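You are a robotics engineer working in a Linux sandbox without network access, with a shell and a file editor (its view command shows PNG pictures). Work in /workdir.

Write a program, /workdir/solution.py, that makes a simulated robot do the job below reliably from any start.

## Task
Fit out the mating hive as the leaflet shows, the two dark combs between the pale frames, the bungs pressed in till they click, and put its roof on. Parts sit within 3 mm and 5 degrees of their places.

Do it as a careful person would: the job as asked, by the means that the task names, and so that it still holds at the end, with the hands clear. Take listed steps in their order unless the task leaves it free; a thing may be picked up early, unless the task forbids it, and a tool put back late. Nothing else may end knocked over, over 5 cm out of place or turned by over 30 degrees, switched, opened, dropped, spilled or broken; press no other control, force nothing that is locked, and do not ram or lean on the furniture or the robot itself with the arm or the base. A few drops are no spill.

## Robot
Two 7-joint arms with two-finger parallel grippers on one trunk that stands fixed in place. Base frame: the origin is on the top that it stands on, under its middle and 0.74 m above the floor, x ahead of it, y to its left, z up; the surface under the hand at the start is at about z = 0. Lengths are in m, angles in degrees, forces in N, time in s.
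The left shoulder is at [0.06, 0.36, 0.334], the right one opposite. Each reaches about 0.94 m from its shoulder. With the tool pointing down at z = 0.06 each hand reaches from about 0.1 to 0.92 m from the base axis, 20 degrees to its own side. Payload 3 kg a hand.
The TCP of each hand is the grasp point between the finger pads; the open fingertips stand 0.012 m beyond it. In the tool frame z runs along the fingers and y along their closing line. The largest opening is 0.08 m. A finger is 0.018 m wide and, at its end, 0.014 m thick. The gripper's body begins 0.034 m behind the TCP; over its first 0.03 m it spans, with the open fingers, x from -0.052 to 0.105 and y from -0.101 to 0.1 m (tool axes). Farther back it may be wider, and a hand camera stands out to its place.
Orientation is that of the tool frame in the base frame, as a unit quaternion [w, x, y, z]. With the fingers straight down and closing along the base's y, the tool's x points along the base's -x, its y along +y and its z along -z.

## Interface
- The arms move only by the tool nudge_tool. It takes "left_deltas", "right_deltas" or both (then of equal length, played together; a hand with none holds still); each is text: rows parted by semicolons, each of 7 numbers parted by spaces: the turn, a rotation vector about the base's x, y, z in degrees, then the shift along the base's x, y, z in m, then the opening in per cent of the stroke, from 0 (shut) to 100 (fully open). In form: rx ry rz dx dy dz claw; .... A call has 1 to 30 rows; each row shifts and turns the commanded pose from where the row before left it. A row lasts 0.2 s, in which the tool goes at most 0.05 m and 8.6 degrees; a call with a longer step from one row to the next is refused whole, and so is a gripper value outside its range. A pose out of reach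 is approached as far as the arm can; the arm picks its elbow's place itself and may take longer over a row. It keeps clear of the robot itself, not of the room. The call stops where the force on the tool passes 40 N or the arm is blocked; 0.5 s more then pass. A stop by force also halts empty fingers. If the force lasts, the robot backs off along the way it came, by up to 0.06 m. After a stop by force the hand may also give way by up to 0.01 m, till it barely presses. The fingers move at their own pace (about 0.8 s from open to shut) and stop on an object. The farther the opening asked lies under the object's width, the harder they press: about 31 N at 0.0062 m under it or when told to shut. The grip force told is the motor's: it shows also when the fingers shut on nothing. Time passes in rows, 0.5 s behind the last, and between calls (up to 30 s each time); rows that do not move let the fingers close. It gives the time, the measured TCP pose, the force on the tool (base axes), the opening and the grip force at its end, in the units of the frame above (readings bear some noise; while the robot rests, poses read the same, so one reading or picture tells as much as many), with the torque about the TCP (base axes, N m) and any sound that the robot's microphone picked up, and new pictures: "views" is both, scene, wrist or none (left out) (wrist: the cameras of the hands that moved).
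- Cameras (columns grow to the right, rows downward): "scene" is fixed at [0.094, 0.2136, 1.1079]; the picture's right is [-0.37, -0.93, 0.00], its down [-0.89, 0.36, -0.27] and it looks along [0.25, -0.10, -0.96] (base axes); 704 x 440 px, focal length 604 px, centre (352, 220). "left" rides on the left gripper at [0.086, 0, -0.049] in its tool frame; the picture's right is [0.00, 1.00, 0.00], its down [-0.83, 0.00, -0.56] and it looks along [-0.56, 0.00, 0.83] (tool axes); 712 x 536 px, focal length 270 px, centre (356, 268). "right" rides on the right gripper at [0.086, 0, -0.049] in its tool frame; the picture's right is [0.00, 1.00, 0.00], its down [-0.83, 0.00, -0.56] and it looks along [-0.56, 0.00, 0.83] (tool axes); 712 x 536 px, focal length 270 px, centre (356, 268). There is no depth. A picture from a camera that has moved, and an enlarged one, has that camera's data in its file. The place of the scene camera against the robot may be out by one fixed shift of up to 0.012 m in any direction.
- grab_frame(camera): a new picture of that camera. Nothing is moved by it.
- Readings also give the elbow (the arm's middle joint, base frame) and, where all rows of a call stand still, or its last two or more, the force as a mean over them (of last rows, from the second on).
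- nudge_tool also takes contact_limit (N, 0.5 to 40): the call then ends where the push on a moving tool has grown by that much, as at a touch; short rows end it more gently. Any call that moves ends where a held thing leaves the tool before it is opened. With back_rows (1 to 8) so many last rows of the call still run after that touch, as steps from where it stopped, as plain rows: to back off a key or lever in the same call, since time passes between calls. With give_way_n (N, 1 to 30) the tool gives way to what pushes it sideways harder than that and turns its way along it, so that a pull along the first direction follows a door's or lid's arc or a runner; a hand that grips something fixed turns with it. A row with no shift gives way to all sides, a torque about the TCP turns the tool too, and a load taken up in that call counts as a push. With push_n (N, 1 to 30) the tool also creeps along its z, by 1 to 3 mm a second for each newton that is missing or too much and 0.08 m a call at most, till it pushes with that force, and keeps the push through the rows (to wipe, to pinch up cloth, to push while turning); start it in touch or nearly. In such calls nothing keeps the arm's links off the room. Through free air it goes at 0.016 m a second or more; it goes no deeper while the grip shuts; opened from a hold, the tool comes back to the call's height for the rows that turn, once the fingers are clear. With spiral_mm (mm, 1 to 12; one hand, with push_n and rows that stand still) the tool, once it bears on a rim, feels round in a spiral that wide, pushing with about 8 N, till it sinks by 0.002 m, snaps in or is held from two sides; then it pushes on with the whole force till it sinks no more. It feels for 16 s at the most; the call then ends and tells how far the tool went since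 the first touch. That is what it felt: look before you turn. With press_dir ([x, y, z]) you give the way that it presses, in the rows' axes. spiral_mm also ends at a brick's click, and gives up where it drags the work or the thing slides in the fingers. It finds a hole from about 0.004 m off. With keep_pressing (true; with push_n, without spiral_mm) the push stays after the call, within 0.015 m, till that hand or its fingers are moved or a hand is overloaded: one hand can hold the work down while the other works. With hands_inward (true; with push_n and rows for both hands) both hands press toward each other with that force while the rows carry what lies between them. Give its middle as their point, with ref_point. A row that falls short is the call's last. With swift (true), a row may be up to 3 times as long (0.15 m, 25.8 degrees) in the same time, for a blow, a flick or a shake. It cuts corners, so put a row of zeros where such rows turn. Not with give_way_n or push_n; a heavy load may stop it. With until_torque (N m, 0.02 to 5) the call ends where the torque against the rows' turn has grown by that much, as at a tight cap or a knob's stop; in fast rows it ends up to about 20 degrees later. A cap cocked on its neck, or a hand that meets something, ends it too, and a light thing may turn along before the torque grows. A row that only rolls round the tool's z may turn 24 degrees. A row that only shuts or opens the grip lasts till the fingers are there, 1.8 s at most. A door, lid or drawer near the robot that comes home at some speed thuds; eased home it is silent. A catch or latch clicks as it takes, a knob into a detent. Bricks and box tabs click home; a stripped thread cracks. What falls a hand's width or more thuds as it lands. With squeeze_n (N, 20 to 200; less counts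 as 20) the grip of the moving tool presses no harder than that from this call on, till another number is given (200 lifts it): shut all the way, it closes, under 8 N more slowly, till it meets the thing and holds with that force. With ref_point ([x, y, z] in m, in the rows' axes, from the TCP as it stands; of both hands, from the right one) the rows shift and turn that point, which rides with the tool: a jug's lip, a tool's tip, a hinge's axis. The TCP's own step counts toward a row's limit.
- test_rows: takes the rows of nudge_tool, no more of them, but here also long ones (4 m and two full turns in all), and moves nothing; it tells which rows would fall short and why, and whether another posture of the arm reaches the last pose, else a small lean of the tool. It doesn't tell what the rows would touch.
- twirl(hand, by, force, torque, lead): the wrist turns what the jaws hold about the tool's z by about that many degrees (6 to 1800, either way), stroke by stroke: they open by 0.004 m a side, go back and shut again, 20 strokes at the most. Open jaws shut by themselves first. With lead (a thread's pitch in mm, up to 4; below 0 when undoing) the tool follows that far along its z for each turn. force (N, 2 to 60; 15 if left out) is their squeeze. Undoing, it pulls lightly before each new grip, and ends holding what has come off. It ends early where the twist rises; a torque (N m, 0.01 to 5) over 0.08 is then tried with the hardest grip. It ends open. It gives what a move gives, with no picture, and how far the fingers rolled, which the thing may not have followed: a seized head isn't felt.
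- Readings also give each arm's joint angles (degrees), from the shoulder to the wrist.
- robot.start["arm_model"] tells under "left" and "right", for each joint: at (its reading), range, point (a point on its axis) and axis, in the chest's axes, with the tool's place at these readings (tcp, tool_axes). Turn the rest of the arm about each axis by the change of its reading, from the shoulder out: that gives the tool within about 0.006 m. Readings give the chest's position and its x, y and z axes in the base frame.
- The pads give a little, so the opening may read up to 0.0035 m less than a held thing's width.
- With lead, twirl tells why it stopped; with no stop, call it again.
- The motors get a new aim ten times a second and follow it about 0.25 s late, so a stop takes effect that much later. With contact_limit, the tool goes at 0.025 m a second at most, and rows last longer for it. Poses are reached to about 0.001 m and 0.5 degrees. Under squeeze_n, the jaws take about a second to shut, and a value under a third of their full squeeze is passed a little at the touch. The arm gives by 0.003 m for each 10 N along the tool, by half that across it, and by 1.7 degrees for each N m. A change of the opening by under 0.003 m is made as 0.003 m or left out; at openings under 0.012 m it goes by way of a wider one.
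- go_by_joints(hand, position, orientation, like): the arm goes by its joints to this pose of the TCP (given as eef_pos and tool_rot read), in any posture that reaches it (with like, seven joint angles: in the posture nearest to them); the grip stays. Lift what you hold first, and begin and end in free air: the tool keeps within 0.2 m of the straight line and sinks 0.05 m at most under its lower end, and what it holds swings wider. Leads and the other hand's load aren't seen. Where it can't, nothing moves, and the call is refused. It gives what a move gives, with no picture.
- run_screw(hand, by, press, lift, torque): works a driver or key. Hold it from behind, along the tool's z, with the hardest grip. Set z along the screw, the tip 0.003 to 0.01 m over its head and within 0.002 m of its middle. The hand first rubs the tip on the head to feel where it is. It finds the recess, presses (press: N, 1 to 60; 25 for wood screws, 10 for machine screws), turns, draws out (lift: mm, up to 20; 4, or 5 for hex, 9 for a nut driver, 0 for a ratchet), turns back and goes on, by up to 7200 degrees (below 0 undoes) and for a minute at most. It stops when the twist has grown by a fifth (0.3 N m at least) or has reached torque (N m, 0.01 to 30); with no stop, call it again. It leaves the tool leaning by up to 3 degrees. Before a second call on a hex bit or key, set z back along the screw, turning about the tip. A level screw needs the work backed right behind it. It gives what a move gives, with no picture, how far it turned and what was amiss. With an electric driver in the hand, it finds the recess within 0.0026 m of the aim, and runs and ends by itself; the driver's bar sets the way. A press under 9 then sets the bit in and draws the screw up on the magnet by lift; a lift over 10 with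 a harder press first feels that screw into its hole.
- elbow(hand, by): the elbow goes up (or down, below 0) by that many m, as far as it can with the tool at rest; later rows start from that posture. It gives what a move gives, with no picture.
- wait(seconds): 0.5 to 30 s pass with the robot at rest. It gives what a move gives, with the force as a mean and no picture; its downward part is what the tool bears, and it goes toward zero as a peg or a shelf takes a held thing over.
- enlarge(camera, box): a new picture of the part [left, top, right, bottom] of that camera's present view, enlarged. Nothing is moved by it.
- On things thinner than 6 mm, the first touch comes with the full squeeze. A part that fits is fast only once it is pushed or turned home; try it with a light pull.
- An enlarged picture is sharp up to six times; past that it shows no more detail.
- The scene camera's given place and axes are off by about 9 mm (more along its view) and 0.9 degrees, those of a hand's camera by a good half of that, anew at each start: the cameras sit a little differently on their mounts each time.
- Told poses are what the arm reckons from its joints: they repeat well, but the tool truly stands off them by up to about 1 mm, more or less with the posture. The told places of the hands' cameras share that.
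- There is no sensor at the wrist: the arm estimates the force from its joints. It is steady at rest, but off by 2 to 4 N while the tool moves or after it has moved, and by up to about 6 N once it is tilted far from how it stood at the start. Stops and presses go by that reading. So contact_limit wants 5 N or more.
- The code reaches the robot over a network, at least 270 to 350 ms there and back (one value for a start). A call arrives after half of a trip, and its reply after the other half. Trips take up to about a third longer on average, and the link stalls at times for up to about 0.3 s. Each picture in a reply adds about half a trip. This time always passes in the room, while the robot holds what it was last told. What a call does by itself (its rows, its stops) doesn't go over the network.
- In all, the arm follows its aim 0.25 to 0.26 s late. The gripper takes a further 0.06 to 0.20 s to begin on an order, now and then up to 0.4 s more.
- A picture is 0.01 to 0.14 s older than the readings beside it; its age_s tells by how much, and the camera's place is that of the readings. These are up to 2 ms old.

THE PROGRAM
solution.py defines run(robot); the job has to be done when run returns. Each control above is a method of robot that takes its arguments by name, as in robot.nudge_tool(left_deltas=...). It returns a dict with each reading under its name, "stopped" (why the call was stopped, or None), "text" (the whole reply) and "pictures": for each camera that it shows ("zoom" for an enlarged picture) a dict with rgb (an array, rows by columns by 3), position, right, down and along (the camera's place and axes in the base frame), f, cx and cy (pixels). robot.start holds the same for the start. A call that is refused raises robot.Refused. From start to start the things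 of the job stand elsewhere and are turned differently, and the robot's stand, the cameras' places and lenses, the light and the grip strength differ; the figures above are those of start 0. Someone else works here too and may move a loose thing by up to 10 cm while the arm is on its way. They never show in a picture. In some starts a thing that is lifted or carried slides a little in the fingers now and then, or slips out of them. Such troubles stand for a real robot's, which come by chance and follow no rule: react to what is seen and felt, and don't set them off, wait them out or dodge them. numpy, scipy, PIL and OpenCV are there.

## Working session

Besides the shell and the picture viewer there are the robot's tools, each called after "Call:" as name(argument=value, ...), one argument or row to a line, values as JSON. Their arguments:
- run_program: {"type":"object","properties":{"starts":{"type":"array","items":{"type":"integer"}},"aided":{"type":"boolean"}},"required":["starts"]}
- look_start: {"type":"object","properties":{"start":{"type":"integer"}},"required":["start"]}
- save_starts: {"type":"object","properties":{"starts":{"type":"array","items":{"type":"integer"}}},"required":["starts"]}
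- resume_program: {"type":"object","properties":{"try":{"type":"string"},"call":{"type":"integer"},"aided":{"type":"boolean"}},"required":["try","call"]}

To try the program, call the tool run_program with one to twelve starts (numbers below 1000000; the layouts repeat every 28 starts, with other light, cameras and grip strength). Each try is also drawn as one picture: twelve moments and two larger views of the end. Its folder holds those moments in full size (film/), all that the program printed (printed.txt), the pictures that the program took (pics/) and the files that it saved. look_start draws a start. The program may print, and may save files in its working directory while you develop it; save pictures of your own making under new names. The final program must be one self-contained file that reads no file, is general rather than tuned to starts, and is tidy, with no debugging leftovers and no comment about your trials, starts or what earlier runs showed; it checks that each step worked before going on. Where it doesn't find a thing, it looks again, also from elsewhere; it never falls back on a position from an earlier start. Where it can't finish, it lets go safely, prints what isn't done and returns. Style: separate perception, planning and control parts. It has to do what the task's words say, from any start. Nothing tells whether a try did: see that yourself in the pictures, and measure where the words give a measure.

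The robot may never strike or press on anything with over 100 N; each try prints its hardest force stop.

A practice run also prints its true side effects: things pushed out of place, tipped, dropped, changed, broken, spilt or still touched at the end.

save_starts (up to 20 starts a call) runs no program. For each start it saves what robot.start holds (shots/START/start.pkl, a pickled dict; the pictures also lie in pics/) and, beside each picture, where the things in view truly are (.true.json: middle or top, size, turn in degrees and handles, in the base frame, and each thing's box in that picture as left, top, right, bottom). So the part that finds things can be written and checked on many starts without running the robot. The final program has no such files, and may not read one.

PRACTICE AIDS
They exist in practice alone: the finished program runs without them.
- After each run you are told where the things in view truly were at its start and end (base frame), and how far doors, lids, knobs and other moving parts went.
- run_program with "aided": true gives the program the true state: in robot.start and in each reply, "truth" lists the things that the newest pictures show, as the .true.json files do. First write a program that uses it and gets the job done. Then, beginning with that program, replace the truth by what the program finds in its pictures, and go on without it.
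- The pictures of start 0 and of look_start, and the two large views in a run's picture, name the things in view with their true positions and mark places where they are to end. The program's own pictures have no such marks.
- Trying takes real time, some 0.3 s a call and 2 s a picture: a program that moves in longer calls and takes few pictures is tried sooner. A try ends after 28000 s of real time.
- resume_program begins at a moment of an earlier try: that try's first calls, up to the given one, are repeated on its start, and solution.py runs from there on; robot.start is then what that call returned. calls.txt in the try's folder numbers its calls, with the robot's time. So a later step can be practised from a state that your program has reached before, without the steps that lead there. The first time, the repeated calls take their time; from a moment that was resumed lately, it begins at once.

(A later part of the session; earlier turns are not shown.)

```bash
cd /workdir && cat src/c_vision.py src/d_detect.py
```

```text
# =====================================================================================
# Perception
# =====================================================================================

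# Mean and spread of each material's colour: log red / green, log blue / green and log
# brightness, all taken against the table's colour.
COLOURS = {
    "yellow": ((0.42, -0.85, -0.25), (0.06, 0.2, 0.35)),
    "liner": ((0.38, -0.25, -0.3), (0.07, 0.17, 0.4)),
    "pale": ((0.26, -0.05, 0.1), (0.04, 0.07, 0.45)),
    "pine": ((0.33, -0.06, 0.15), (0.03, 0.04, 0.25)),
    "cork": ((0.39, -0.19, -0.2), (0.045, 0.055, 0.35)),
    "brown": ((0.45, -0.22, -0.8), (0.08, 0.15, 0.45)),
    "red": ((0.85, 0.0, -0.3), (0.14, 0.06, 0.45)),
    "blue": ((-0.22, 0.55, -0.4), (0.15, 0.11, 0.45)),
    "white": ((0.145, 0.14, 0.2), (0.028, 0.035, 0.45)),
    "metal": ((0.14, 0.17, 0.1), (0.03, 0.045, 0.45)),
    "paper": ((0.17, 0.14, 0.35), (0.028, 0.035, 0.3)),
}


def sample(image, pixels):
    """Bilinear values at pixel places of any array shape."""
    flat = pixels.reshape(-1, 2).astype(np.float32)
    rows = np.resize(flat, (len(flat) // 1024 + 1, 1024, 2))
    values = cv2.remap(image, rows, None, cv2.INTER_LINEAR, borderMode=cv2.BORDER_REPLICATE)
    return values.reshape((-1,) + image.shape[2:])[:len(flat)].reshape(pixels.shape[:-1] + image.shape[2:])


def log_colours(rgb):
    logs = np.log(rgb + 4.0)
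    return np.stack([logs[..., 0] - logs[..., 1], logs[..., 2] - logs[..., 1], np.log(rgb.mean(-1) + 4.0)], axis=-1)


def camera_pose(picture):
    pose = shift(*picture["position"])
    axes = np.stack([picture["right"], picture["down"], picture["along"]], axis=1)
    pose[:3, :3] = Rotation.from_matrix(axes).as_matrix()
    return pose


class Camera:
    """What is learnt about one hand's camera: its offset on the mount and its colour cast."""

    def __init__(self):
        self.offset = np.zeros(6)
        self.table_colour = None


class View:
    """One picture with its camera's place."""

    def __init__(self, picture, camera, screens):
        self.camera, self.screens = camera, screens
        self.image = cv2.GaussianBlur(picture["rgb"].astype(np.float32), (0, 0), 0.7)
        self.size = np.array(self.image.shape[1::-1])
        self.focal = picture["f"]
        self.centre = np.array([picture["cx"], picture["cy"]]) - 0.5
        self.told = camera_pose(picture)
        self.colours = log_colours(self.image)
        self.colours -= self._table_colour()
        self.maps = {}

    def _table_colour(self):
        colours = self.colours[::4, ::4].reshape(-1, 3)
        if self.camera.table_colour is None:
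            red, blue = colours[:, 0], colours[:, 1]
            greenness = -(red + blue) * (np.abs(red - blue) < 0.35) * (red < 0.05)
            self.camera.table_colour = np.median(colours[greenness >= np.percentile(greenness, 80)], axis=0)
        table = colours[np.linalg.norm((colours - self.camera.table_colour)[:, :2], axis=1) < 0.06]
        if len(table) > 0.08 * len(colours):
            self.camera.table_colour = np.median(table, axis=0)
        return self.camera.table_colour

    @property
    def pose(self):
        return self.told @ from_twist(self.camera.offset)

    @property
    def eye(self):
        return self.pose[:3, 3]

    def project(self, points, pose=None):
        local = apply(inverse(self.pose if pose is None else pose), points)
        return local[..., :2] / np.maximum(local[..., 2:], 1e-3) * self.focal + self.centre

    def within(self, pixels, margin=3):
        return ((pixels > margin) & (pixels < self.size - 1 - margin)).all(-1)

    def depth_gauge(self, screens):
        """A function that tells how far points lie before the screens and the robot; below 0 they are hidden."""
        grid = np.stack(np.meshgrid(*(np.arange(0, size + 3, 3) for size in self.size)), axis=-1)
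        rays = unit(np.dstack([(grid - self.centre) / self.focal, np.ones(grid.shape[:2])]) @ self.pose[:3, :3].T)
        ranges = Boxes.join([screens, self.screens]).ranges(self.eye, rays.reshape(-1, 3)).reshape(grid.shape[:2])

        def gauge(points, pixels):
            index = np.rint(np.clip(pixels, 0, self.size - 1) / 3).astype(int)
            lead = ranges[index[..., 1], index[..., 0]] - np.linalg.norm(points - self.eye, axis=-1)
            return np.where(self.within(pixels), lead, -1.0)
        return gauge

    def likeness(self, material):
        """A map from 0 to 1 of how well each pixel suits a material."""
        if material not in self.maps:
            mean, deviation = np.array(COLOURS[material], np.float32)
            squares = (((self.colours - mean) / deviation) ** 2).sum(-1)
            self.maps[material] = (1 / (1 + (squares / 7) ** 3)).astype(np.float32)
        return self.maps[material]

    def suits(self, pixels, materials):
        """The likeness at pixels; the first axis runs along the materials."""
        result = np.zeros(pixels.shape[:-1], np.float32)
        for material in set(materials):
            result[materials == material] = sample(self.likeness(material), pixels[materials == material])
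        return result


@dataclass
class Traces:
    """A model's visible edge points in one view, and the picture's edge strength across each."""
    view: View
    points: np.ndarray
    pixels: np.ndarray
    normals: np.ndarray
    slopes: np.ndarray
    strength: np.ndarray
    gradient: np.ndarray
    reach: int

    STEP = 0.5

    def peaks(self, expected, window):
        """For each point the offset of the best edge near the expected offset, and its strength."""
        offsets = np.arange(-self.reach, self.reach + 1) * self.STEP
        g = self.gradient
        summit = np.zeros(g.shape, bool)
        summit[:, 1:-1] = (g[:, 1:-1] > g[:, :-2]) & (g[:, 1:-1] >= g[:, 2:])
        merit = summit * self.strength * np.exp(-0.5 * ((offsets - expected[:, None]) / window) ** 2)
        rows, best = np.arange(len(g)), np.clip(merit.argmax(1), 1, g.shape[1] - 2)
        before, here, after = g[rows, best - 1], g[rows, best], g[rows, best + 1]
        refined = np.clip(0.5 * (before - after) / np.minimum(before - 2 * here + after, -1e-6), -1, 1)
        return offsets[best] + refined * self.STEP, (summit * self.strength)[rows, best]


def trace(view, shape, pose, screens, reach):
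    """Read the picture across the shape's visible edges, reach m to either side."""
    points, tangents, one, two, materials, creases = shape.edges
    rotation, eye = pose[:3, :3], view.eye
    world, one, two = apply(pose, points), one @ rotation.T, two @ rotation.T
    sight = unit(eye - world)
    facing = np.stack([(one * sight).sum(1), (two * sight).sum(1)], axis=1)
    outline = (facing > 0).sum(1) == 1
    keep = np.where(creases, facing.max(1) > 0.03, outline) & view.within(view.project(world))
    keep &= np.abs((tangents @ rotation.T * sight).sum(1)) < 0.985
    blockers = Boxes.join([shape.screens.at(pose), view.screens, screens])
    keep[keep] = ~blockers.hide(eye, (world + (one + two) * 0.3 * MM + sight * 1.5 * MM)[keep])
    if keep.sum() < 6:
        return None
    world, outward = world[keep], (one + two)[keep]
    pixels = view.project(world)
    along = unit(view.project(world + tangents[keep] @ rotation.T * 1e-4) - pixels)
    normals = along[:, ::-1] * [-1, 1]
    flat = np.abs((one * two).sum(1))[keep] > 0.999
    outward = np.where(flat[:, None], unit(two - one)[keep], outward)
    normals *= np.sign(((view.project(world + outward * 1e-4) - pixels) * normals).sum(1, keepdims=True) + 1e-12)
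    slopes = np.stack([((view.project(world + 1e-4 * d) - pixels) * normals).sum(1) / 1e-4 for d in np.eye(3)], axis=1)
    count = int(np.clip(reach * np.median(np.linalg.norm(slopes, axis=1)), 4, 70) / Traces.STEP)
    across = pixels[:, None] + np.arange(-count - 2, count + 3)[:, None] * Traces.STEP * normals[:, None]
    profile = np.mean([sample(view.image, across + side * along[:, None]) for side in (-2.0, 0.0, 2.0)], axis=0)
    gradient = np.linalg.norm(profile[:, 4:] - profile[:, :-4], axis=2)
    inside = view.suits(across[:, 2:-2] - 2.0 * normals[:, None], materials[keep])
    strength = gradient ** 2 / (gradient ** 2 + 14.0 ** 2) * (0.5 + 0.5 * inside) * view.within(across[:, 2:-2], 1)
    return Traces(view, points[keep], pixels, normals, slopes, strength, gradient, count)


@dataclass
class Fit:
    pose: np.ndarray
    support: float = 0.0
    count: int = 0
    matches: list = field(default_factory=list)
    colour: float = 0.0

    @property
    def quality(self):
        return self.support * self.colour * self.count / (self.count + 8)

    @property
    def clear(self):
        return self.count >= 20 and self.support > 0.55

    @property
    def sure(self):
        return self.support > 0.65 and self.quality > 0.33


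def search_twist(traces, jacobians, sigma):
    """The twist within about two sigma that lays the model's edges on the strongest picture edges."""
    random = np.random.default_rng(0)
    best, width = np.zeros(6), 1.0
    for _ in range(5):
        trials = best + width * sigma * random.standard_normal((500, 6))
        trials[0] = best
        scores = -0.01 * ((trials / sigma) ** 2).sum(1) * sum(len(j) for j in jacobians) / 6
        for t, jacobian in zip(traces, jacobians):
            blur = max(0.5, 0.15 * width * np.median(np.linalg.norm(jacobian * sigma, axis=1)) / t.STEP)
            strength = cv2.GaussianBlur(t.strength, (2 * int(3 * blur) + 1, 1), blur)
            index = np.clip(np.rint(trials @ jacobian.T / t.STEP).astype(int) + t.reach, 0, 2 * t.reach)
            scores += strength[np.arange(len(strength)), index].sum(1)
        best, width = trials[scores.argmax()], width * 0.5
    return best


def fit_edges(shape, pose, views, screens, frame, sigma, search=True):
    """Refine a pose. It may shift along and turn about the axes of frame by sigma (mm and degrees)."""
    sigma = np.maximum(np.r_[np.array(sigma[:3]) * MM, np.radians(sigma[3:])], 1e-6)
    radius = np.linalg.norm(apply(pose, shape.boxes.corners()) - frame[:3, 3], axis=1).max()
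    reach = 2.5 * (sigma[:3].max() + 0.6 * radius * sigma[3:].max())
    total, result = np.zeros(6), Fit(pose)
    for stage in range(0 if search else 1, 3):
        moved = frame @ from_twist(total) @ inverse(frame) @ pose
        traces = [t for t in (trace(v, shape, moved, screens, 3 * MM if stage else reach) for v in views) if t]
        if not traces:
            return Fit(moved)
        levers = [apply(moved, t.points) - apply(frame, total[:3]) for t in traces]
        jacobians = [np.hstack([t.slopes @ frame[:3, :3], np.cross(lever, t.slopes) @ frame[:3, :3]])
                     for t, lever in zip(traces, levers)]
        twist = np.zeros(6) if stage else search_twist(traces, jacobians, sigma)
        jacobian = np.vstack(jacobians)
        for window in (2.5, 1.5, 1.0):
            peaks = [t.peaks(j @ twist, window) for t, j in zip(traces, jacobians)]
            offsets, strength = (np.concatenate(column) for column in zip(*peaks))
            for _ in range(3):
                weight = strength / (1 + ((offsets - jacobian @ twist) / (0.6 * window)) ** 2) ** 2 / 2.0
                information = jacobian.T @ (jacobian * weight[:, None]) + np.diag(sigma ** -2.0)
                twist = np.linalg.solve(information, jacobian.T @ (weight * offsets) - total / sigma ** 2)
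        total = total + twist
        found = (np.abs(offsets - jacobian @ twist) < 1.3) * np.minimum(strength / 0.35, 1)
        matches = [(t.view, t.points, t.pixels + offset[:, None] * t.normals, t.normals, power)
                   for t, (offset, power) in zip(traces, peaks)]
        result = Fit(frame @ from_twist(total) @ inverse(frame) @ pose, found.mean(), len(found), matches)
    return result


def upright_frame(shape, pose):
    return shift(*apply(pose, shape.middle))


def calibrate(camera, views, hive_pose):
    """Find a camera's offset on its mount, and the hive's pose, from several views of the hive."""
    nothing = Boxes.of([])
    scales = np.r_[[5 * MM] * 3, [0.01] * 3, 0.05, 0.05, 0.7 * MM, 0.1, np.tile([0.5 * MM] * 3 + [0.0015] * 3, len(views))]
    for sigma in ((6, 6, 4, 0.6, 0.6, 1.0), (1.5, 1.5, 1.5, 0.3, 0.3, 0.3)):
        frame = upright_frame(HIVE, hive_pose)
        fits = [fit_edges(HIVE, hive_pose, [view], nothing, frame, sigma) for view in views]
        if sum(fit.support > 0.45 for fit in fits) < 3:
            raise Trouble("the hive's edges are not clear enough to align the camera")

        def unpack(values):
            values = values * scales
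            pose = shift(*hive_pose[:2, 3]) @ from_twist(np.r_[values[6:9], 0, 0, values[9]])
            return values[:6], pose @ turn("z", heading(hive_pose[:, 0])), values[10:].reshape(-1, 6)

        def residuals(values):
            offset, pose, arm_errors = unpack(values)
            rows = [values]
            for fit, arm_error in zip(fits, arm_errors):
                for view, points, pixels, normals, strength in fit.matches if fit.support > 0.45 else ():
                    inliers = np.abs(((view.project(apply(fit.pose, points)) - pixels) * normals).sum(1)) < 1.0
                    seen = view.project(apply(pose, points), view.told @ from_twist(arm_error) @ from_twist(offset))
                    rows.append(((seen - pixels) * normals).sum(1) * inliers * np.sqrt(strength))
            return np.concatenate(rows)

        camera.offset, hive_pose, _ = unpack(least_squares(residuals, np.zeros(len(scales)), method="lm").x)
    return hive_pose


class Search:
    """Looks for one shape in some views, by its colours first and then by its edges."""

    def __init__(self, shape, views, screens):
        self.shape, self.views, self.screens = shape, views, screens
        self.gauges = [view.depth_gauge(screens) for view in views]

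    def colour_scores(self, poses):
        """For each pose, how well the shape's colours are there and its main colour is not all round it."""
        rest, (around, one, two) = self.shape.resting(poses[0]), self.shape.surround
        kinds = np.r_[rest.materials, [""] * len(around)]
        materials = np.where(kinds == "", self.shape.material, kinds)
        rotations, places = poses[:, :3, :3], poses[:, None, :3, 3]
        world = np.vstack([rest.points, around]) @ rotations.transpose(0, 2, 1) + places
        sums, counts = np.zeros((2,) + world.shape[:2])
        for view, gauge in zip(self.views, self.gauges):
            eyes, pixels = (view.eye - places) @ rotations, view.project(world)
            facing = (unit(eyes - rest.points) * rest.normals).sum(2) > 0.15
            outline = (((eyes - around) * one).sum(2) > 0) != (((eyes - around) * two).sum(2) > 0)
            likeness, lead = view.suits(pixels.transpose(1, 0, 2), materials).T, gauge(world, pixels)
            explained = lead < np.where(kinds == "", 1.0, 0.02)
            weights = np.hstack([facing, outline]) * (lead > 0) * (1 - likeness * explained)
            sums += weights * np.abs(likeness - (kinds == ""))
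            counts += weights
        means = {kind: (sums[:, kinds == kind].sum(1) + 1.5) / (counts[:, kinds == kind].sum(1) + 4.0)
                 for kind in set(kinds)}
        return means.pop("") * np.mean(list(means.values()), axis=0)

    def _seeds(self, rest, low, high, step):
        """Poses on a grid, wherever there is room and the views show the colour of the shape's middle."""
        mark = apply(rest.pose, rest.mark)
        spots = np.dstack(np.meshgrid(*(np.arange(a, b, step) for a, b in zip(low, high)), mark[2]))
        votes, voters = np.zeros((2,) + spots.shape[:2])
        for view, gauge in zip(self.views, self.gauges):
            pixels = view.project(spots)
            seen = gauge(spots, pixels) > 0.02
            votes += seen * cv2.dilate(sample(view.likeness(rest.mark_material), pixels) * seen, np.ones((3, 3)))
            voters += seen
        spots = spots[votes > 0.5 * np.maximum(voters, 1)]
        spots = spots[~self.screens.hide(np.array([0, 0, 100.0]), spots * [1, 1, 0] + [0, 0, 0.03])]
        turns = [turn("z", yaw) @ shift(*-mark) @ rest.pose for yaw in range(0, 360 // self.shape.symmetry, 15)]
        poses = np.tile(turns, (len(spots), 1, 1))
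        poses[:, :3, 3] += np.repeat(spots, len(turns), axis=0)
        return poses

    def _climb(self, pose, step):
        """The pose near a seed whose colours suit best, and its score."""
        random, middle = np.random.default_rng(0), apply(pose, self.shape.middle)
        for width in (1.0, 0.6, 0.3):
            twists = width * random.standard_normal((50, 3)) * (step, step, np.radians(7))
            twists[0] = 0
            moves = np.tile(np.eye(4), (len(twists), 1, 1))
            moves[:, :3, :3], moves[:, :2, 3] = about("z", twists[:, 2]), twists[:, :2]
            poses = shift(*middle) @ moves @ shift(*-middle) @ pose
            scores = self.colour_scores(poses)
            pose = poses[scores.argmax()]
        return pose, scores.max()

    def _peaks(self, poses, scores, count):
        """The best of some poses that lie well apart from each other and not inside another thing."""
        ends = np.array(self.shape.extent) @ poses[:, :3, :3].transpose(0, 2, 1) + poses[:, None, :3, 3]
        radius = max(0.02, 0.15 * np.linalg.norm(np.ptp(self.shape.extent, axis=0)))
        left, peaks = np.array(scores), []
        while len(peaks) < count and left.max() > max(0.2, 0.6 * scores[peaks].max(initial=0)):
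            index = left.argmax()
            free = self.shape.bulk.at(poses[index]).clearance(self.screens) > -15 * MM
            left[np.linalg.norm(ends - ends[index], axis=2).max(1) < (radius if free else radius / 2)] = 0
            peaks += [index] * int(free)
        return peaks

    def settle(self, pose, sigma):
        """Fit the edges from a pose and rate the result by edges and colours."""
        fit = fit_edges(self.shape, pose, self.views, self.screens, upright_frame(self.shape, pose), sigma)
        fit.colour = self.colour_scores(fit.pose[None])[0]
        return fit

    def best(self, low, high, sigma):
        """The best fit of the shape, lying as it can, with its middle in a rectangle of the table."""
        step = np.clip(np.median(np.ptp(self.shape.extent, axis=0)) / 12, 7 * MM, 20 * MM)
        leads, best = [], Fit(np.eye(4))
        for seeds in filter(len, (self._seeds(rest, low, high, step) for rest in self.shape.rests)):
            scores = np.concatenate([self.colour_scores(seeds[i:i + 1000]) for i in range(0, len(seeds), 1000)])
            leads += [self._climb(seeds[index], step) for index in self._peaks(seeds, scores, 8)]
        for index in self._peaks(*columns(leads), 6) if leads else ():
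            pose, score = leads[index]
            if score > best.quality:
                best = max(best, self.settle(pose, sigma), key=lambda fit: fit.quality)
        return best


class Watch:
    """Keeps the scene in step with what the pictures show."""

    # How far a pose may be off, in mm along and degrees about x, y and z.
    LYING = (3, 3, 1, 0.3, 0.3, 2)
    STANDING = (3, 3, 3, 1.5, 1.5, 2)
    STEADY = (1.5, 1.5, 1, 0.15, 0.15, 0.3)
    HELD = ((2, 0.5, 2, 0.6, 3, 0.6), (8, 0.7, 8, 1, 12, 1))
    LOOSE = ((4, 4, 4, 3, 3, 3), (8, 8, 8, 8, 8, 8))

    def __init__(self, scene):
        self.scene = scene

    def _search(self, thing, views):
        return Search(thing.shape, views, self.scene.screens([thing]))

    def first_sight_of_hive(self, views):
        """Find the hive before the cameras are aligned, when each view has to stand alone."""
        fits = [self._search(self.scene.hive, [view]).best((0.15, -0.6), (0.7, 0.6), (6, 6, 3, 0.5, 0.5, 3))
                for view in views]
        best = max(fits, key=lambda fit: fit.quality)
        if best.clear and best.quality > 0.2:
            self.scene.hive.pose, self.scene.centre = best.pose, best.pose[:3, 3] * [1, 1, 0]

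    def find(self, thing, views, near=None):
        """Search for a thing all over the table, or near a point. Its pose is None if it isn't seen."""
        low, high = self.scene.work_area() if near is None else (near[:2] - 0.14, near[:2] + 0.14)
        fit = self._search(thing, views).best(low, high, self.LYING)
        self.scene.set_pose(thing, fit.pose if fit.sure else None)
        return fit.sure

    def find_missing(self, views, skip=()):
        for thing in self.scene.things:
            if thing.pose is None and thing not in skip:
                self.find(thing, views)

    def follow(self, thing, view):
        """Measure a thing anew, searching round its place if it has left. Returns whether it is seen."""
        fit = self._search(thing, [view]).settle(thing.pose, self.STANDING if thing.pose[2, 3] > 5 * MM else self.LYING)
        if fit.sure:
            thing.pose = fit.pose
        return fit.sure or self.find(thing, [view], thing.middle)

    def notice_changes(self, view, skip=()):
        """Search anew for the things that are in plain view but not at their places. Returns those."""
        gone = []
        for thing in self.scene.known(list(skip) + self.scene.fitted):
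            fit = self._search(thing, [view]).settle(thing.pose, self.LYING)
            if fit.count > 0.15 * len(thing.shape.edges[0]) and fit.support < 0.45 and fit.colour < 0.45:
                gone.append(thing)
        for thing in gone:
            self.find(thing, [view], thing.middle)
        return gone

    def steady_pose(self, thing, view, screens):
        """The pose of a thing that stands still as this view shows it, or None."""
        screens = Boxes.join([screens, self.scene.screens([thing])])
        fit = fit_edges(thing.shape, thing.pose, [view], screens, upright_frame(thing.shape, thing.pose), self.STEADY)
        return fit.pose if fit.clear else None

    def free_pose(self, shape, pose, view, frame, sigmas, skip=()):
        """The pose of a thing in a hand or in the hive, tried with growing freedom, or None."""
        best = Fit(pose)
        for sigma in sigmas:
            fit = fit_edges(shape, pose, [view], self.scene.screens(skip), frame, sigma)
            best = fit if fit.support > best.support + 0.05 else best
            if best.support > 0.8:
                break
        return best.pose if best.clear else None
```

```bash
cd /workdir && cat src/f_planner.py
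```

```text
@dataclass
class Grasp:
    hold: Hold
    tool: np.ndarray  # the tool's pose in the thing's frame
    cost: float

    @property
    def opening(self):
        return (self.hold.width + self.hold.spare) * MM


@dataclass
class Stroke:
    """A straight way of the tool between free air and a thing."""
    path: np.ndarray  # the postures from the contact to the entry
    rest: np.ndarray  # the other arm's posture meanwhile
    entry: np.ndarray
    contact: np.ndarray
    cost: float


@dataclass
class Meeting:
    """The other hand takes a thing over."""
    grasp: Grasp
    arrive: Stroke
    leave: Stroke


@dataclass
class Slide:
    """One hand presses on a thing and moves it over the table."""
    hand: object
    stroke: Stroke
    motion: np.ndarray
    cost: float


@dataclass
class Transfer:
    """One hand takes a thing and sets it down at a target."""
    hand: object
    grasp: Grasp
    pick: Stroke
    place: Stroke = None
    target: np.ndarray = None
    cost: float = 0.0
    meeting: Meeting = None
    final: bool = False  # whether the target is the part's seat


def tool_down(position, yaw, tilt=0.0):
    """The fingers down; a tilt above 0 lifts the camera's side."""
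    return shift(*position) @ turn("z", yaw) @ turn("y", 180 + tilt)


def tool_for_view(mount, target, yaw, pitch, distance):
    """The tool pose that aims its camera at a point, pitched from straight down toward the yaw."""
    tool = tool_down((0, 0, 0), yaw, np.degrees(np.arccos(mount[2, 2])) - pitch)
    return shift(*(target - apply(tool @ mount, [0, 0, distance]))) @ tool


def grasps(holds, pose, tilts=(0, 15, -15, 30, -30, 38, 45)):
    """The ways to pinch a thing from above, where its closing line lies about level."""
    for hold, flip, tilt in itertools.product(holds, (0, 180), tilts):
        closing = pose[:3, :3] @ turn("z", hold.axis)[:3, 0]
        if abs(closing[2]) < 0.3:
            point = apply(pose, np.array(hold.point) * MM)
            reach = (12 * np.cos(np.radians(tilt)) + 9 * np.sin(np.radians(abs(tilt)))) * MM
            point[2] = max(point[2] - hold.depth * MM, 0.7 * MM) + reach
            tool = tool_down(point, heading(closing) - 90 + flip, tilt)
            yield Grasp(hold, inverse(pose) @ tool, hold.cost + (tilt / 22) ** 2 + (tilt < 0) * 0.3)


def sphere_gap(boxes, centres, radii):
    distances = boxes.distance(centres.reshape(-1, 3)).reshape(centres.shape[:-1])
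    return (distances - radii).min()


class Planner:
    """Finds postures, ways and grasps that keep clear of the things and of the robot itself."""

    CARRY_HEIGHT = 0.27

    def __init__(self, scene, hands):
        self.scene, self.hands = scene, hands

    def other(self, hand):
        return next(other for other in self.hands if other is not hand)

    # ----- clearance

    def arm_clearance(self, hand, postures, body, obstacles, rest):
        """The least gap of an arm to the things, and of it and its hand to the robot."""
        other = self.other(hand)
        mine, theirs = hand.arm.spheres(postures), other.arm.spheres(rest)
        my_hand, their_hand = body.along(hand.arm.tool(postures)), other.body.at(other.arm.tool(rest))
        radii, limb, trunk = Arm.RADII, Arm.LIMB, Arm.TRUNK
        between = np.linalg.norm(mine[:, :, None] - theirs, axis=3) - radii[:, None] - radii
        own = min(sphere_gap(body, apply(inverse(tool), centres[trunk]), radii[trunk])
                  for tool, centres in zip(hand.arm.tool(postures), mine))
        return min(sphere_gap(Boxes.join([obstacles, their_hand]), mine[:, limb], radii[limb]), between.min(), own,
                   sphere_gap(my_hand, theirs, radii), my_hand.clearance(their_hand))

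    def stroke(self, hand, way, opening, obstacles, rests=None):
        """The easiest postures for a way of the tool, given from the contact back to the entry, or None."""
        contact, entry = way[-2:]
        poses = way[:1] + [pose for a, b in zip(way, way[1:]) for pose in line(a, b, step=0.025)]
        fingers = finger_boxes(opening).along(poses).clearance(obstacles)
        palm = PALM.along(poses).clearance(obstacles)
        first = hand.arm.easy_postures(way[0]) if fingers > 0 and palm > 2 * MM else []
        if not len(first):
            return None
        paths = hand.arm.follow(first, poses)
        strains = hand.arm.strain(paths).max(1)
        tightness = 3 * np.exp(-palm / 0.005) + np.exp(-fingers / 0.002)
        rests = rests or (self.rest(self.other(hand)), self.rest(self.other(hand), contact))
        best = None
        for index in np.argsort(strains)[:(strains < Arm.STRAIN_LIMIT).sum()]:
            for effort, rest in enumerate(rests):
                cost = strains[index] + tightness + effort
                if best is None or cost + 0.4 < best.cost:
                    room = self.arm_clearance(hand, paths[index], hand_boxes(opening), obstacles, rest)
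                    cost += 4 * np.exp(-room / 0.012)
                    if room > 5 * MM and (best is None or cost < best.cost):
                        best = Stroke(paths[index], rest, entry, contact, cost)
        return best

    # ----- ways through free air

    def rest(self, hand, work=None):
        """A posture in which an idle arm is out of the way; with work, its shoulder turns its slim side there."""
        side, shoulder = hand.side, hand.arm.shoulder
        outward = max(side * (self.scene.centre[1] - shoulder[1]) + 0.45, 0.0)
        if work is None:
            offset = [0.32, side * outward, 0.08]
            return hand.arm.easy_postures(tool_down(shoulder + offset, heading(offset)))[0]
        offset = [0.15, side * max(outward, 0.15), 0.25]
        joints = hand.arm.postures(tool_down(shoulder + offset, heading(offset)))
        facing = hand.arm.signs[0] * joints[:, 0] - 0.7 * heading(work[:3, 3] - shoulder)
        return joints[(hand.arm.strain(joints) + np.abs(facing) / 3).argmin()]

    def posture(self, hand, tools):
        """The easiest clear posture for any of several tool poses, and that pose."""
        obstacles, rest = self.scene.obstacles([hand.load]), self.other(hand).joints
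        options = [(hand.arm.strain(joints) + np.abs(joints - hand.joints).max() / 150, joints, tool)
                   for tool in tools if hand.body.at(tool).clearance(obstacles) >= 0.025
                   for joints in hand.arm.easy_postures(tool, 3)]
        for _, joints, tool in sorted(options, key=lambda option: option[0]):
            if self.arm_clearance(hand, joints[None], hand.body, obstacles, rest) > 0.025:
                return joints, tool
        raise Trouble(f"the {hand.name} arm has no clear posture there")

    def viewpoint(self, hand, target, yaws, pitches, distances):
        """The easiest posture and tool pose among some ways of looking at a point."""
        return self.posture(hand, [tool_for_view(hand.mount, np.array(target), *way)
                                   for way in itertools.product(yaws, pitches, distances)])

    def leg_clearance(self, hand, start, end, obstacles):
        """The least gap on the straight way in joint space."""
        postures = np.linspace(start, end, 3 + int(np.abs(end - start).max() / 4))
        tools = hand.arm.tool(postures)
        places = tools[:, :3, 3]
        if (np.linalg.norm(places - np.linspace(places[0], places[-1], len(places)), axis=1).max() > 0.16
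                or places[:, 2].min() < min(places[0, 2], places[-1, 2]) - 0.035):
            return -1.0
        room = hand.body.along(tools).clearance(obstacles)
        if room < 0:
            return room
        return min(room, self.arm_clearance(hand, postures, hand.body, obstacles, self.other(hand).joints))

    def route(self, hand, goal):
        """Postures by which an arm gets to a goal."""
        obstacles = self.scene.obstacles([hand.load])
        nodes = [np.array(hand.joints), goal]
        needed = [min(0.025, 0.8 * self.leg_clearance(hand, node, node, obstacles) - 0.5 * MM) for node in nodes]
        offsets = [(0, 0, 0.08), (0, 0, 0.18), (0.1, 0, 0.1), (-0.1, 0, 0.1), (0, 0.15, 0.02), (0, -0.15, 0.02),
                   (0, 0.15, 0.12), (0, -0.15, 0.12), (0.05, 0.1, 0.05), (0.05, -0.1, 0.05)]
        for node, offset in itertools.product(nodes[:2], offsets):
            tool = hand.arm.tool(node)
            via = hand.arm.follow(node[None], line(tool, shift(*offset) @ tool, step=0.05))[0, -1]
            if hand.arm.strain(via) < Arm.STRAIN_LIMIT:
                nodes.append(via)
        nodes += [(nodes[0] + goal) / 2] + ([] if self.scene.centre is None else [self.rest(hand)])
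        needed += [0.025] * (len(nodes) - 2)
        queue, settled = [(0.0, [0])], set()
        while queue:
            _, path = heapq.heappop(queue)
            here, before = path[-1], path[max(len(path) - 2, 0)]
            if here in settled or here and (self.leg_clearance(hand, nodes[before], nodes[here], obstacles)
                                            < min(needed[before], needed[here])):
                continue
            if here == 1:
                return [nodes[index] for index in path[1:]]
            settled.add(here)
            for onward in set(range(len(nodes))) - settled:
                stops = np.array([nodes[index] for index in path + [onward, 1]])
                heapq.heappush(queue, (np.abs(np.diff(stops, axis=0)).max(1).sum() + 30 * len(path), path + [onward]))
        raise Trouble(f"the {hand.name} arm has no clear way")

    # ----- taking and setting down

    def reach(self, hand, contact, least_rise, opening, obstacles):
        """A stroke down from the height for carrying or, where the robot is in its own way, from lower."""
        for penalty, rise in enumerate((max(self.CARRY_HEIGHT - contact[2, 3], least_rise), least_rise)):
            stroke = self.stroke(hand, [contact, raised(contact, rise)], opening, obstacles)
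            if stroke:
                stroke.cost += 2 * penalty
                return stroke
        return None

    def pick(self, hand, thing, grasp):
        contact = thing.pose @ grasp.tool
        if (finger_boxes((grasp.hold.width + 2) * MM).at(contact).clearance(thing.boxes) < 0
                or PALM.at(contact).clearance(thing.boxes) < 3 * MM):
            return None
        return self.reach(hand, contact, 0.12, grasp.opening, self.scene.obstacles([thing]))

    def place(self, hand, thing, grasp, targets):
        """The best stroke that sets a held thing down at one of the targets, and that target."""
        obstacles, options = self.scene.obstacles([thing]), []
        for target in targets:
            contact = raised(target @ grasp.tool, grasp.hold.drop * MM)
            rise = 0.07 if thing.shape is GATE else max((HIVE_RIM + 20) * MM - target[2, 3], 0.08)
            stroke = self.reach(hand, contact, rise, (grasp.hold.width + 1) * MM, obstacles)
            options += [(stroke, target)] if stroke else []
        return min(options, key=lambda option: option[0].cost, default=(None, None))

    def picks(self, thing, hands, holds):
        """The ways to take a thing, the easiest first."""
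        plans = []
        for hand, grasp in itertools.product(hands, grasps(holds, thing.pose)):
            stroke = self.pick(hand, thing, grasp)
            plans += [Transfer(hand, grasp, stroke, cost=grasp.cost + stroke.cost)] if stroke else []
        return sorted(plans, key=lambda plan: plan.cost)

    def complete(self, thing, picks, targets):
        """The best of some picks that can go on to one of the targets, or None."""
        best = None
        for plan in picks:
            if best and plan.cost + 0.3 > best.cost:
                break
            place, target = self.place(plan.hand, thing, plan.grasp, targets)
            if place and (best is None or plan.cost + place.cost < best.cost):
                best = replace(plan, place=place, target=target, cost=plan.cost + place.cost)
        return best

    def to_seat(self, part):
        """The easiest way to bring a part from where it is to its seat, or None."""
        holds = [hold for hold in part.holds if hold.fits]
        plan = (self.by_hand_over(part) if part.shape is GATE
                else self.complete(part, self.picks(part, self.hands, holds), self.scene.seats(part)))
        return plan and replace(plan, final=True)

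    # ----- the gate lies on its knob, so one hand lifts it by its edges and the other takes the knob

    def by_hand_over(self, gate):
        seat, best = self.scene.seats(gate)[0], None
        for taker in self.hands:
            ends = [(self.place(taker, gate, knob, [seat])[0], knob)
                    for knob in grasps([KNOB], seat, tilts=(0, -4, -8)) if knob.tool[0, 0] < 0]
            place, knob = min(((p, k) for p, k in ends if p), key=lambda end: end[0].cost, default=(None, None))
            picks = [plan for plan in self.picks(gate, [self.other(taker)], gate.holds) if place and
                     hand_boxes(plan.grasp.opening).at(plan.grasp.tool).clearance(
                         hand_boxes(knob.opening).at(knob.tool)) > 10 * MM]
            for plan in picks[:5]:
                cost = plan.cost + 0.5 * place.cost
                meeting = self.meeting(plan.hand, plan.grasp, knob) if best is None or cost < best.cost else None
                if meeting:
                    best = replace(plan, place=place, target=seat, cost=cost, meeting=meeting)
        return best

    def meeting(self, giver, edges, knob):
        """Where and how the two hands meet in free air."""
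        taker, obstacles, best = self.other(giver), self.scene.obstacles(), None
        middle = np.clip(self.scene.hive.pose[1, 3], -0.05, 0.05)
        for x, lean, swing in itertools.product((0.42, 0.5), (45, 30, 60), (0, -30, 30)):
            pose = shift(x, middle, 0.3) @ turn("z", swing - 90 * taker.side) @ turn("y", -lean)
            pose = pose @ turn("z", 180 * (edges.tool[0, 2] > 0))
            give, take = pose @ edges.tool, pose @ knob.tool
            held = giver.arm.easy_postures(give, 1)
            arrive = len(held) and self.stroke(taker, [take, take @ shift(z=-0.08)], knob.opening, obstacles, [held[0]])
            leave = arrive and self.stroke(giver, [give, give @ shift(z=-0.08)], edges.opening, obstacles,
                                           [arrive.path[0]])
            if leave and (best is None or arrive.cost + leave.cost < best.arrive.cost + best.leave.cost):
                best = Meeting(knob, arrive, leave)
                if arrive.cost + leave.cost < 3:
                    break
        return best

    # ----- making room

    def next_move(self, part):
        """The thing to move next for fitting a part, and the way: straight to the seat if that is easy enough."""
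        direct, feeder = self.to_seat(part), self.scene.feeder
        if direct is None or direct.cost > 6.5:
            limit = min(direct.cost - 2, 8) if direct else 8
            slide = self.slide(part, limit) if part.pads else None
            if slide:
                return part, slide
            if part is feeder or direct is None and feeder in self.scene.known(self.scene.fitted):
                relay = self.relay(feeder, part, limit)
                if relay:
                    return feeder, relay
        if direct is None:
            raise Trouble(f"there is no way to take the {part.name} to its seat")
        return part, direct

    def cost_from(self, part, moved, pose):
        """What bringing a part to its seat would cost if a thing stood at another pose."""
        present, moved.pose = moved.pose, pose
        try:
            plan = self.to_seat(part)
        finally:
            moved.pose = present
        return plan.cost if plan else np.inf

    def room_for_hand(self, thing, pose, obstacles):
        """The gap that an upright hand would have round a thing at a pose."""
        hands = (hand_boxes(grasp.opening).at(pose @ grasp.tool)
                 for grasp in grasps(thing.holds[:1], pose, tilts=(0, 15)))
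        return max((boxes.clearance(obstacles) for boxes in hands), default=-1.0)

    def slide(self, thing, limit):
        """A way to slide a flat thing to where taking it costs less than the limit, or None."""
        obstacles, ends = self.scene.obstacles([thing], table=False), []
        needed = min(thing.boxes.clearance(obstacles) - 0.5 * MM, 4 * MM)
        for distance, way, angle in itertools.product((0.03, 0.05, 0.075, 0.1, 0.14), range(0, 360, 30), (0, -40, 40)):
            motion = (shift(*(thing.middle + distance * turn("z", way)[:3, 0])) @ turn("z", angle)
                      @ shift(*-thing.middle))
            end = motion @ thing.pose
            if thing.shape.boxes.along(line(thing.pose, end, 0.01)).clearance(obstacles) > needed:
                room = self.room_for_hand(thing, end, obstacles)
                outward = min(np.linalg.norm((end[:3, 3] - hand.arm.shoulder)[:2]) for hand in self.hands)
                effort = 8 * distance + abs(angle) / 25 + 8 * np.exp(-room / 0.008) + 30 * max(0.3 - outward, 0)
                ends += [(effort, motion)] if room > 5 * MM else []
        for _, motion in sorted(ends, key=lambda end: end[0])[:12]:
            if self.cost_from(thing, thing, motion @ thing.pose) < limit:
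                plan = self.press_and_slide(thing, motion)
                if plan:
                    return plan
        return None

    def press_and_slide(self, thing, motion):
        obstacles, best = self.scene.obstacles([thing]), None
        for (rank, pad), yaw, tilt in itertools.product(enumerate(thing.pads), range(0, 360, 30), (0, 25)):
            point = apply(thing.pose, np.array(pad) * MM)
            contact = raised(tool_down(point, yaw, tilt), (13.5 + tilt / 15) * MM)
            effort = 0.3 * min(rank, 1) + tilt / 20
            if hand_boxes(0).at(raised(contact, 4 * MM)).clearance(thing.boxes) < 0 or best and effort + 1 > best.cost:
                continue
            for hand in self.hands:
                way = [raised(motion @ contact, 0.12), motion @ contact, contact, raised(contact, 0.12)]
                stroke = self.stroke(hand, way, 0.0, obstacles)
                if stroke and (best is None or stroke.cost + effort < best.cost):
                    best = Slide(hand, stroke, motion, stroke.cost + effort)
        return best

    def relay(self, moved, part, limit):
        """A way to set a thing down on a free spot so that fitting the part costs less than the limit, or None."""
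        obstacles, hive = self.scene.obstacles([moved], table=False), self.scene.hive.pose
        tall = Boxes.join(thing.boxes for thing in self.scene.known([moved]) if thing.shape is not BUNG)
        front = apply(hive, [-0.1, 0, 0])
        spots = []
        for x, y, yaw in itertools.product(np.arange(0.2, 0.68, 0.04), np.arange(-0.56, 0.6, 0.04), (0, 90)):
            spot = shift(x, hive[1, 3] + y, 0) @ turn("z", yaw)
            boxes = moved.shape.boxes.at(spot)
            outward = min(np.linalg.norm((spot[:3, 3] - hand.arm.shoulder)[:2]) for hand in self.hands)
            if outward > 0.24 and np.linalg.norm(spot[:3, 3] - front) > 0.22 and boxes.clearance(obstacles) > 0.02:
                spots.append((3 * np.exp(-boxes.clearance(tall, 0.1) / 0.04) + 12 * max(0.34 - outward, 0)
                              + np.linalg.norm(spot[:3, 3] - moved.middle), spot))
        picks = self.picks(moved, self.hands, moved.holds)
        for _, spot in sorted(spots, key=lambda spot: spot[0])[:20] if picks else ():
            plan = self.complete(moved, picks, [spot, spot @ turn("z", 180)])
            if plan and self.cost_from(moved, moved, spot) < limit and self.helps(part, moved, spot):
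                return plan
        return None

    def helps(self, part, moved, spot):
        """Whether a part can be taken, or slid free, once another thing stands at a spot."""
        present, moved.pose = moved.pose, spot
        try:
            return bool(part is moved or self.to_seat(part) or self.slide(part, np.inf))
        finally:
            moved.pose = present
```

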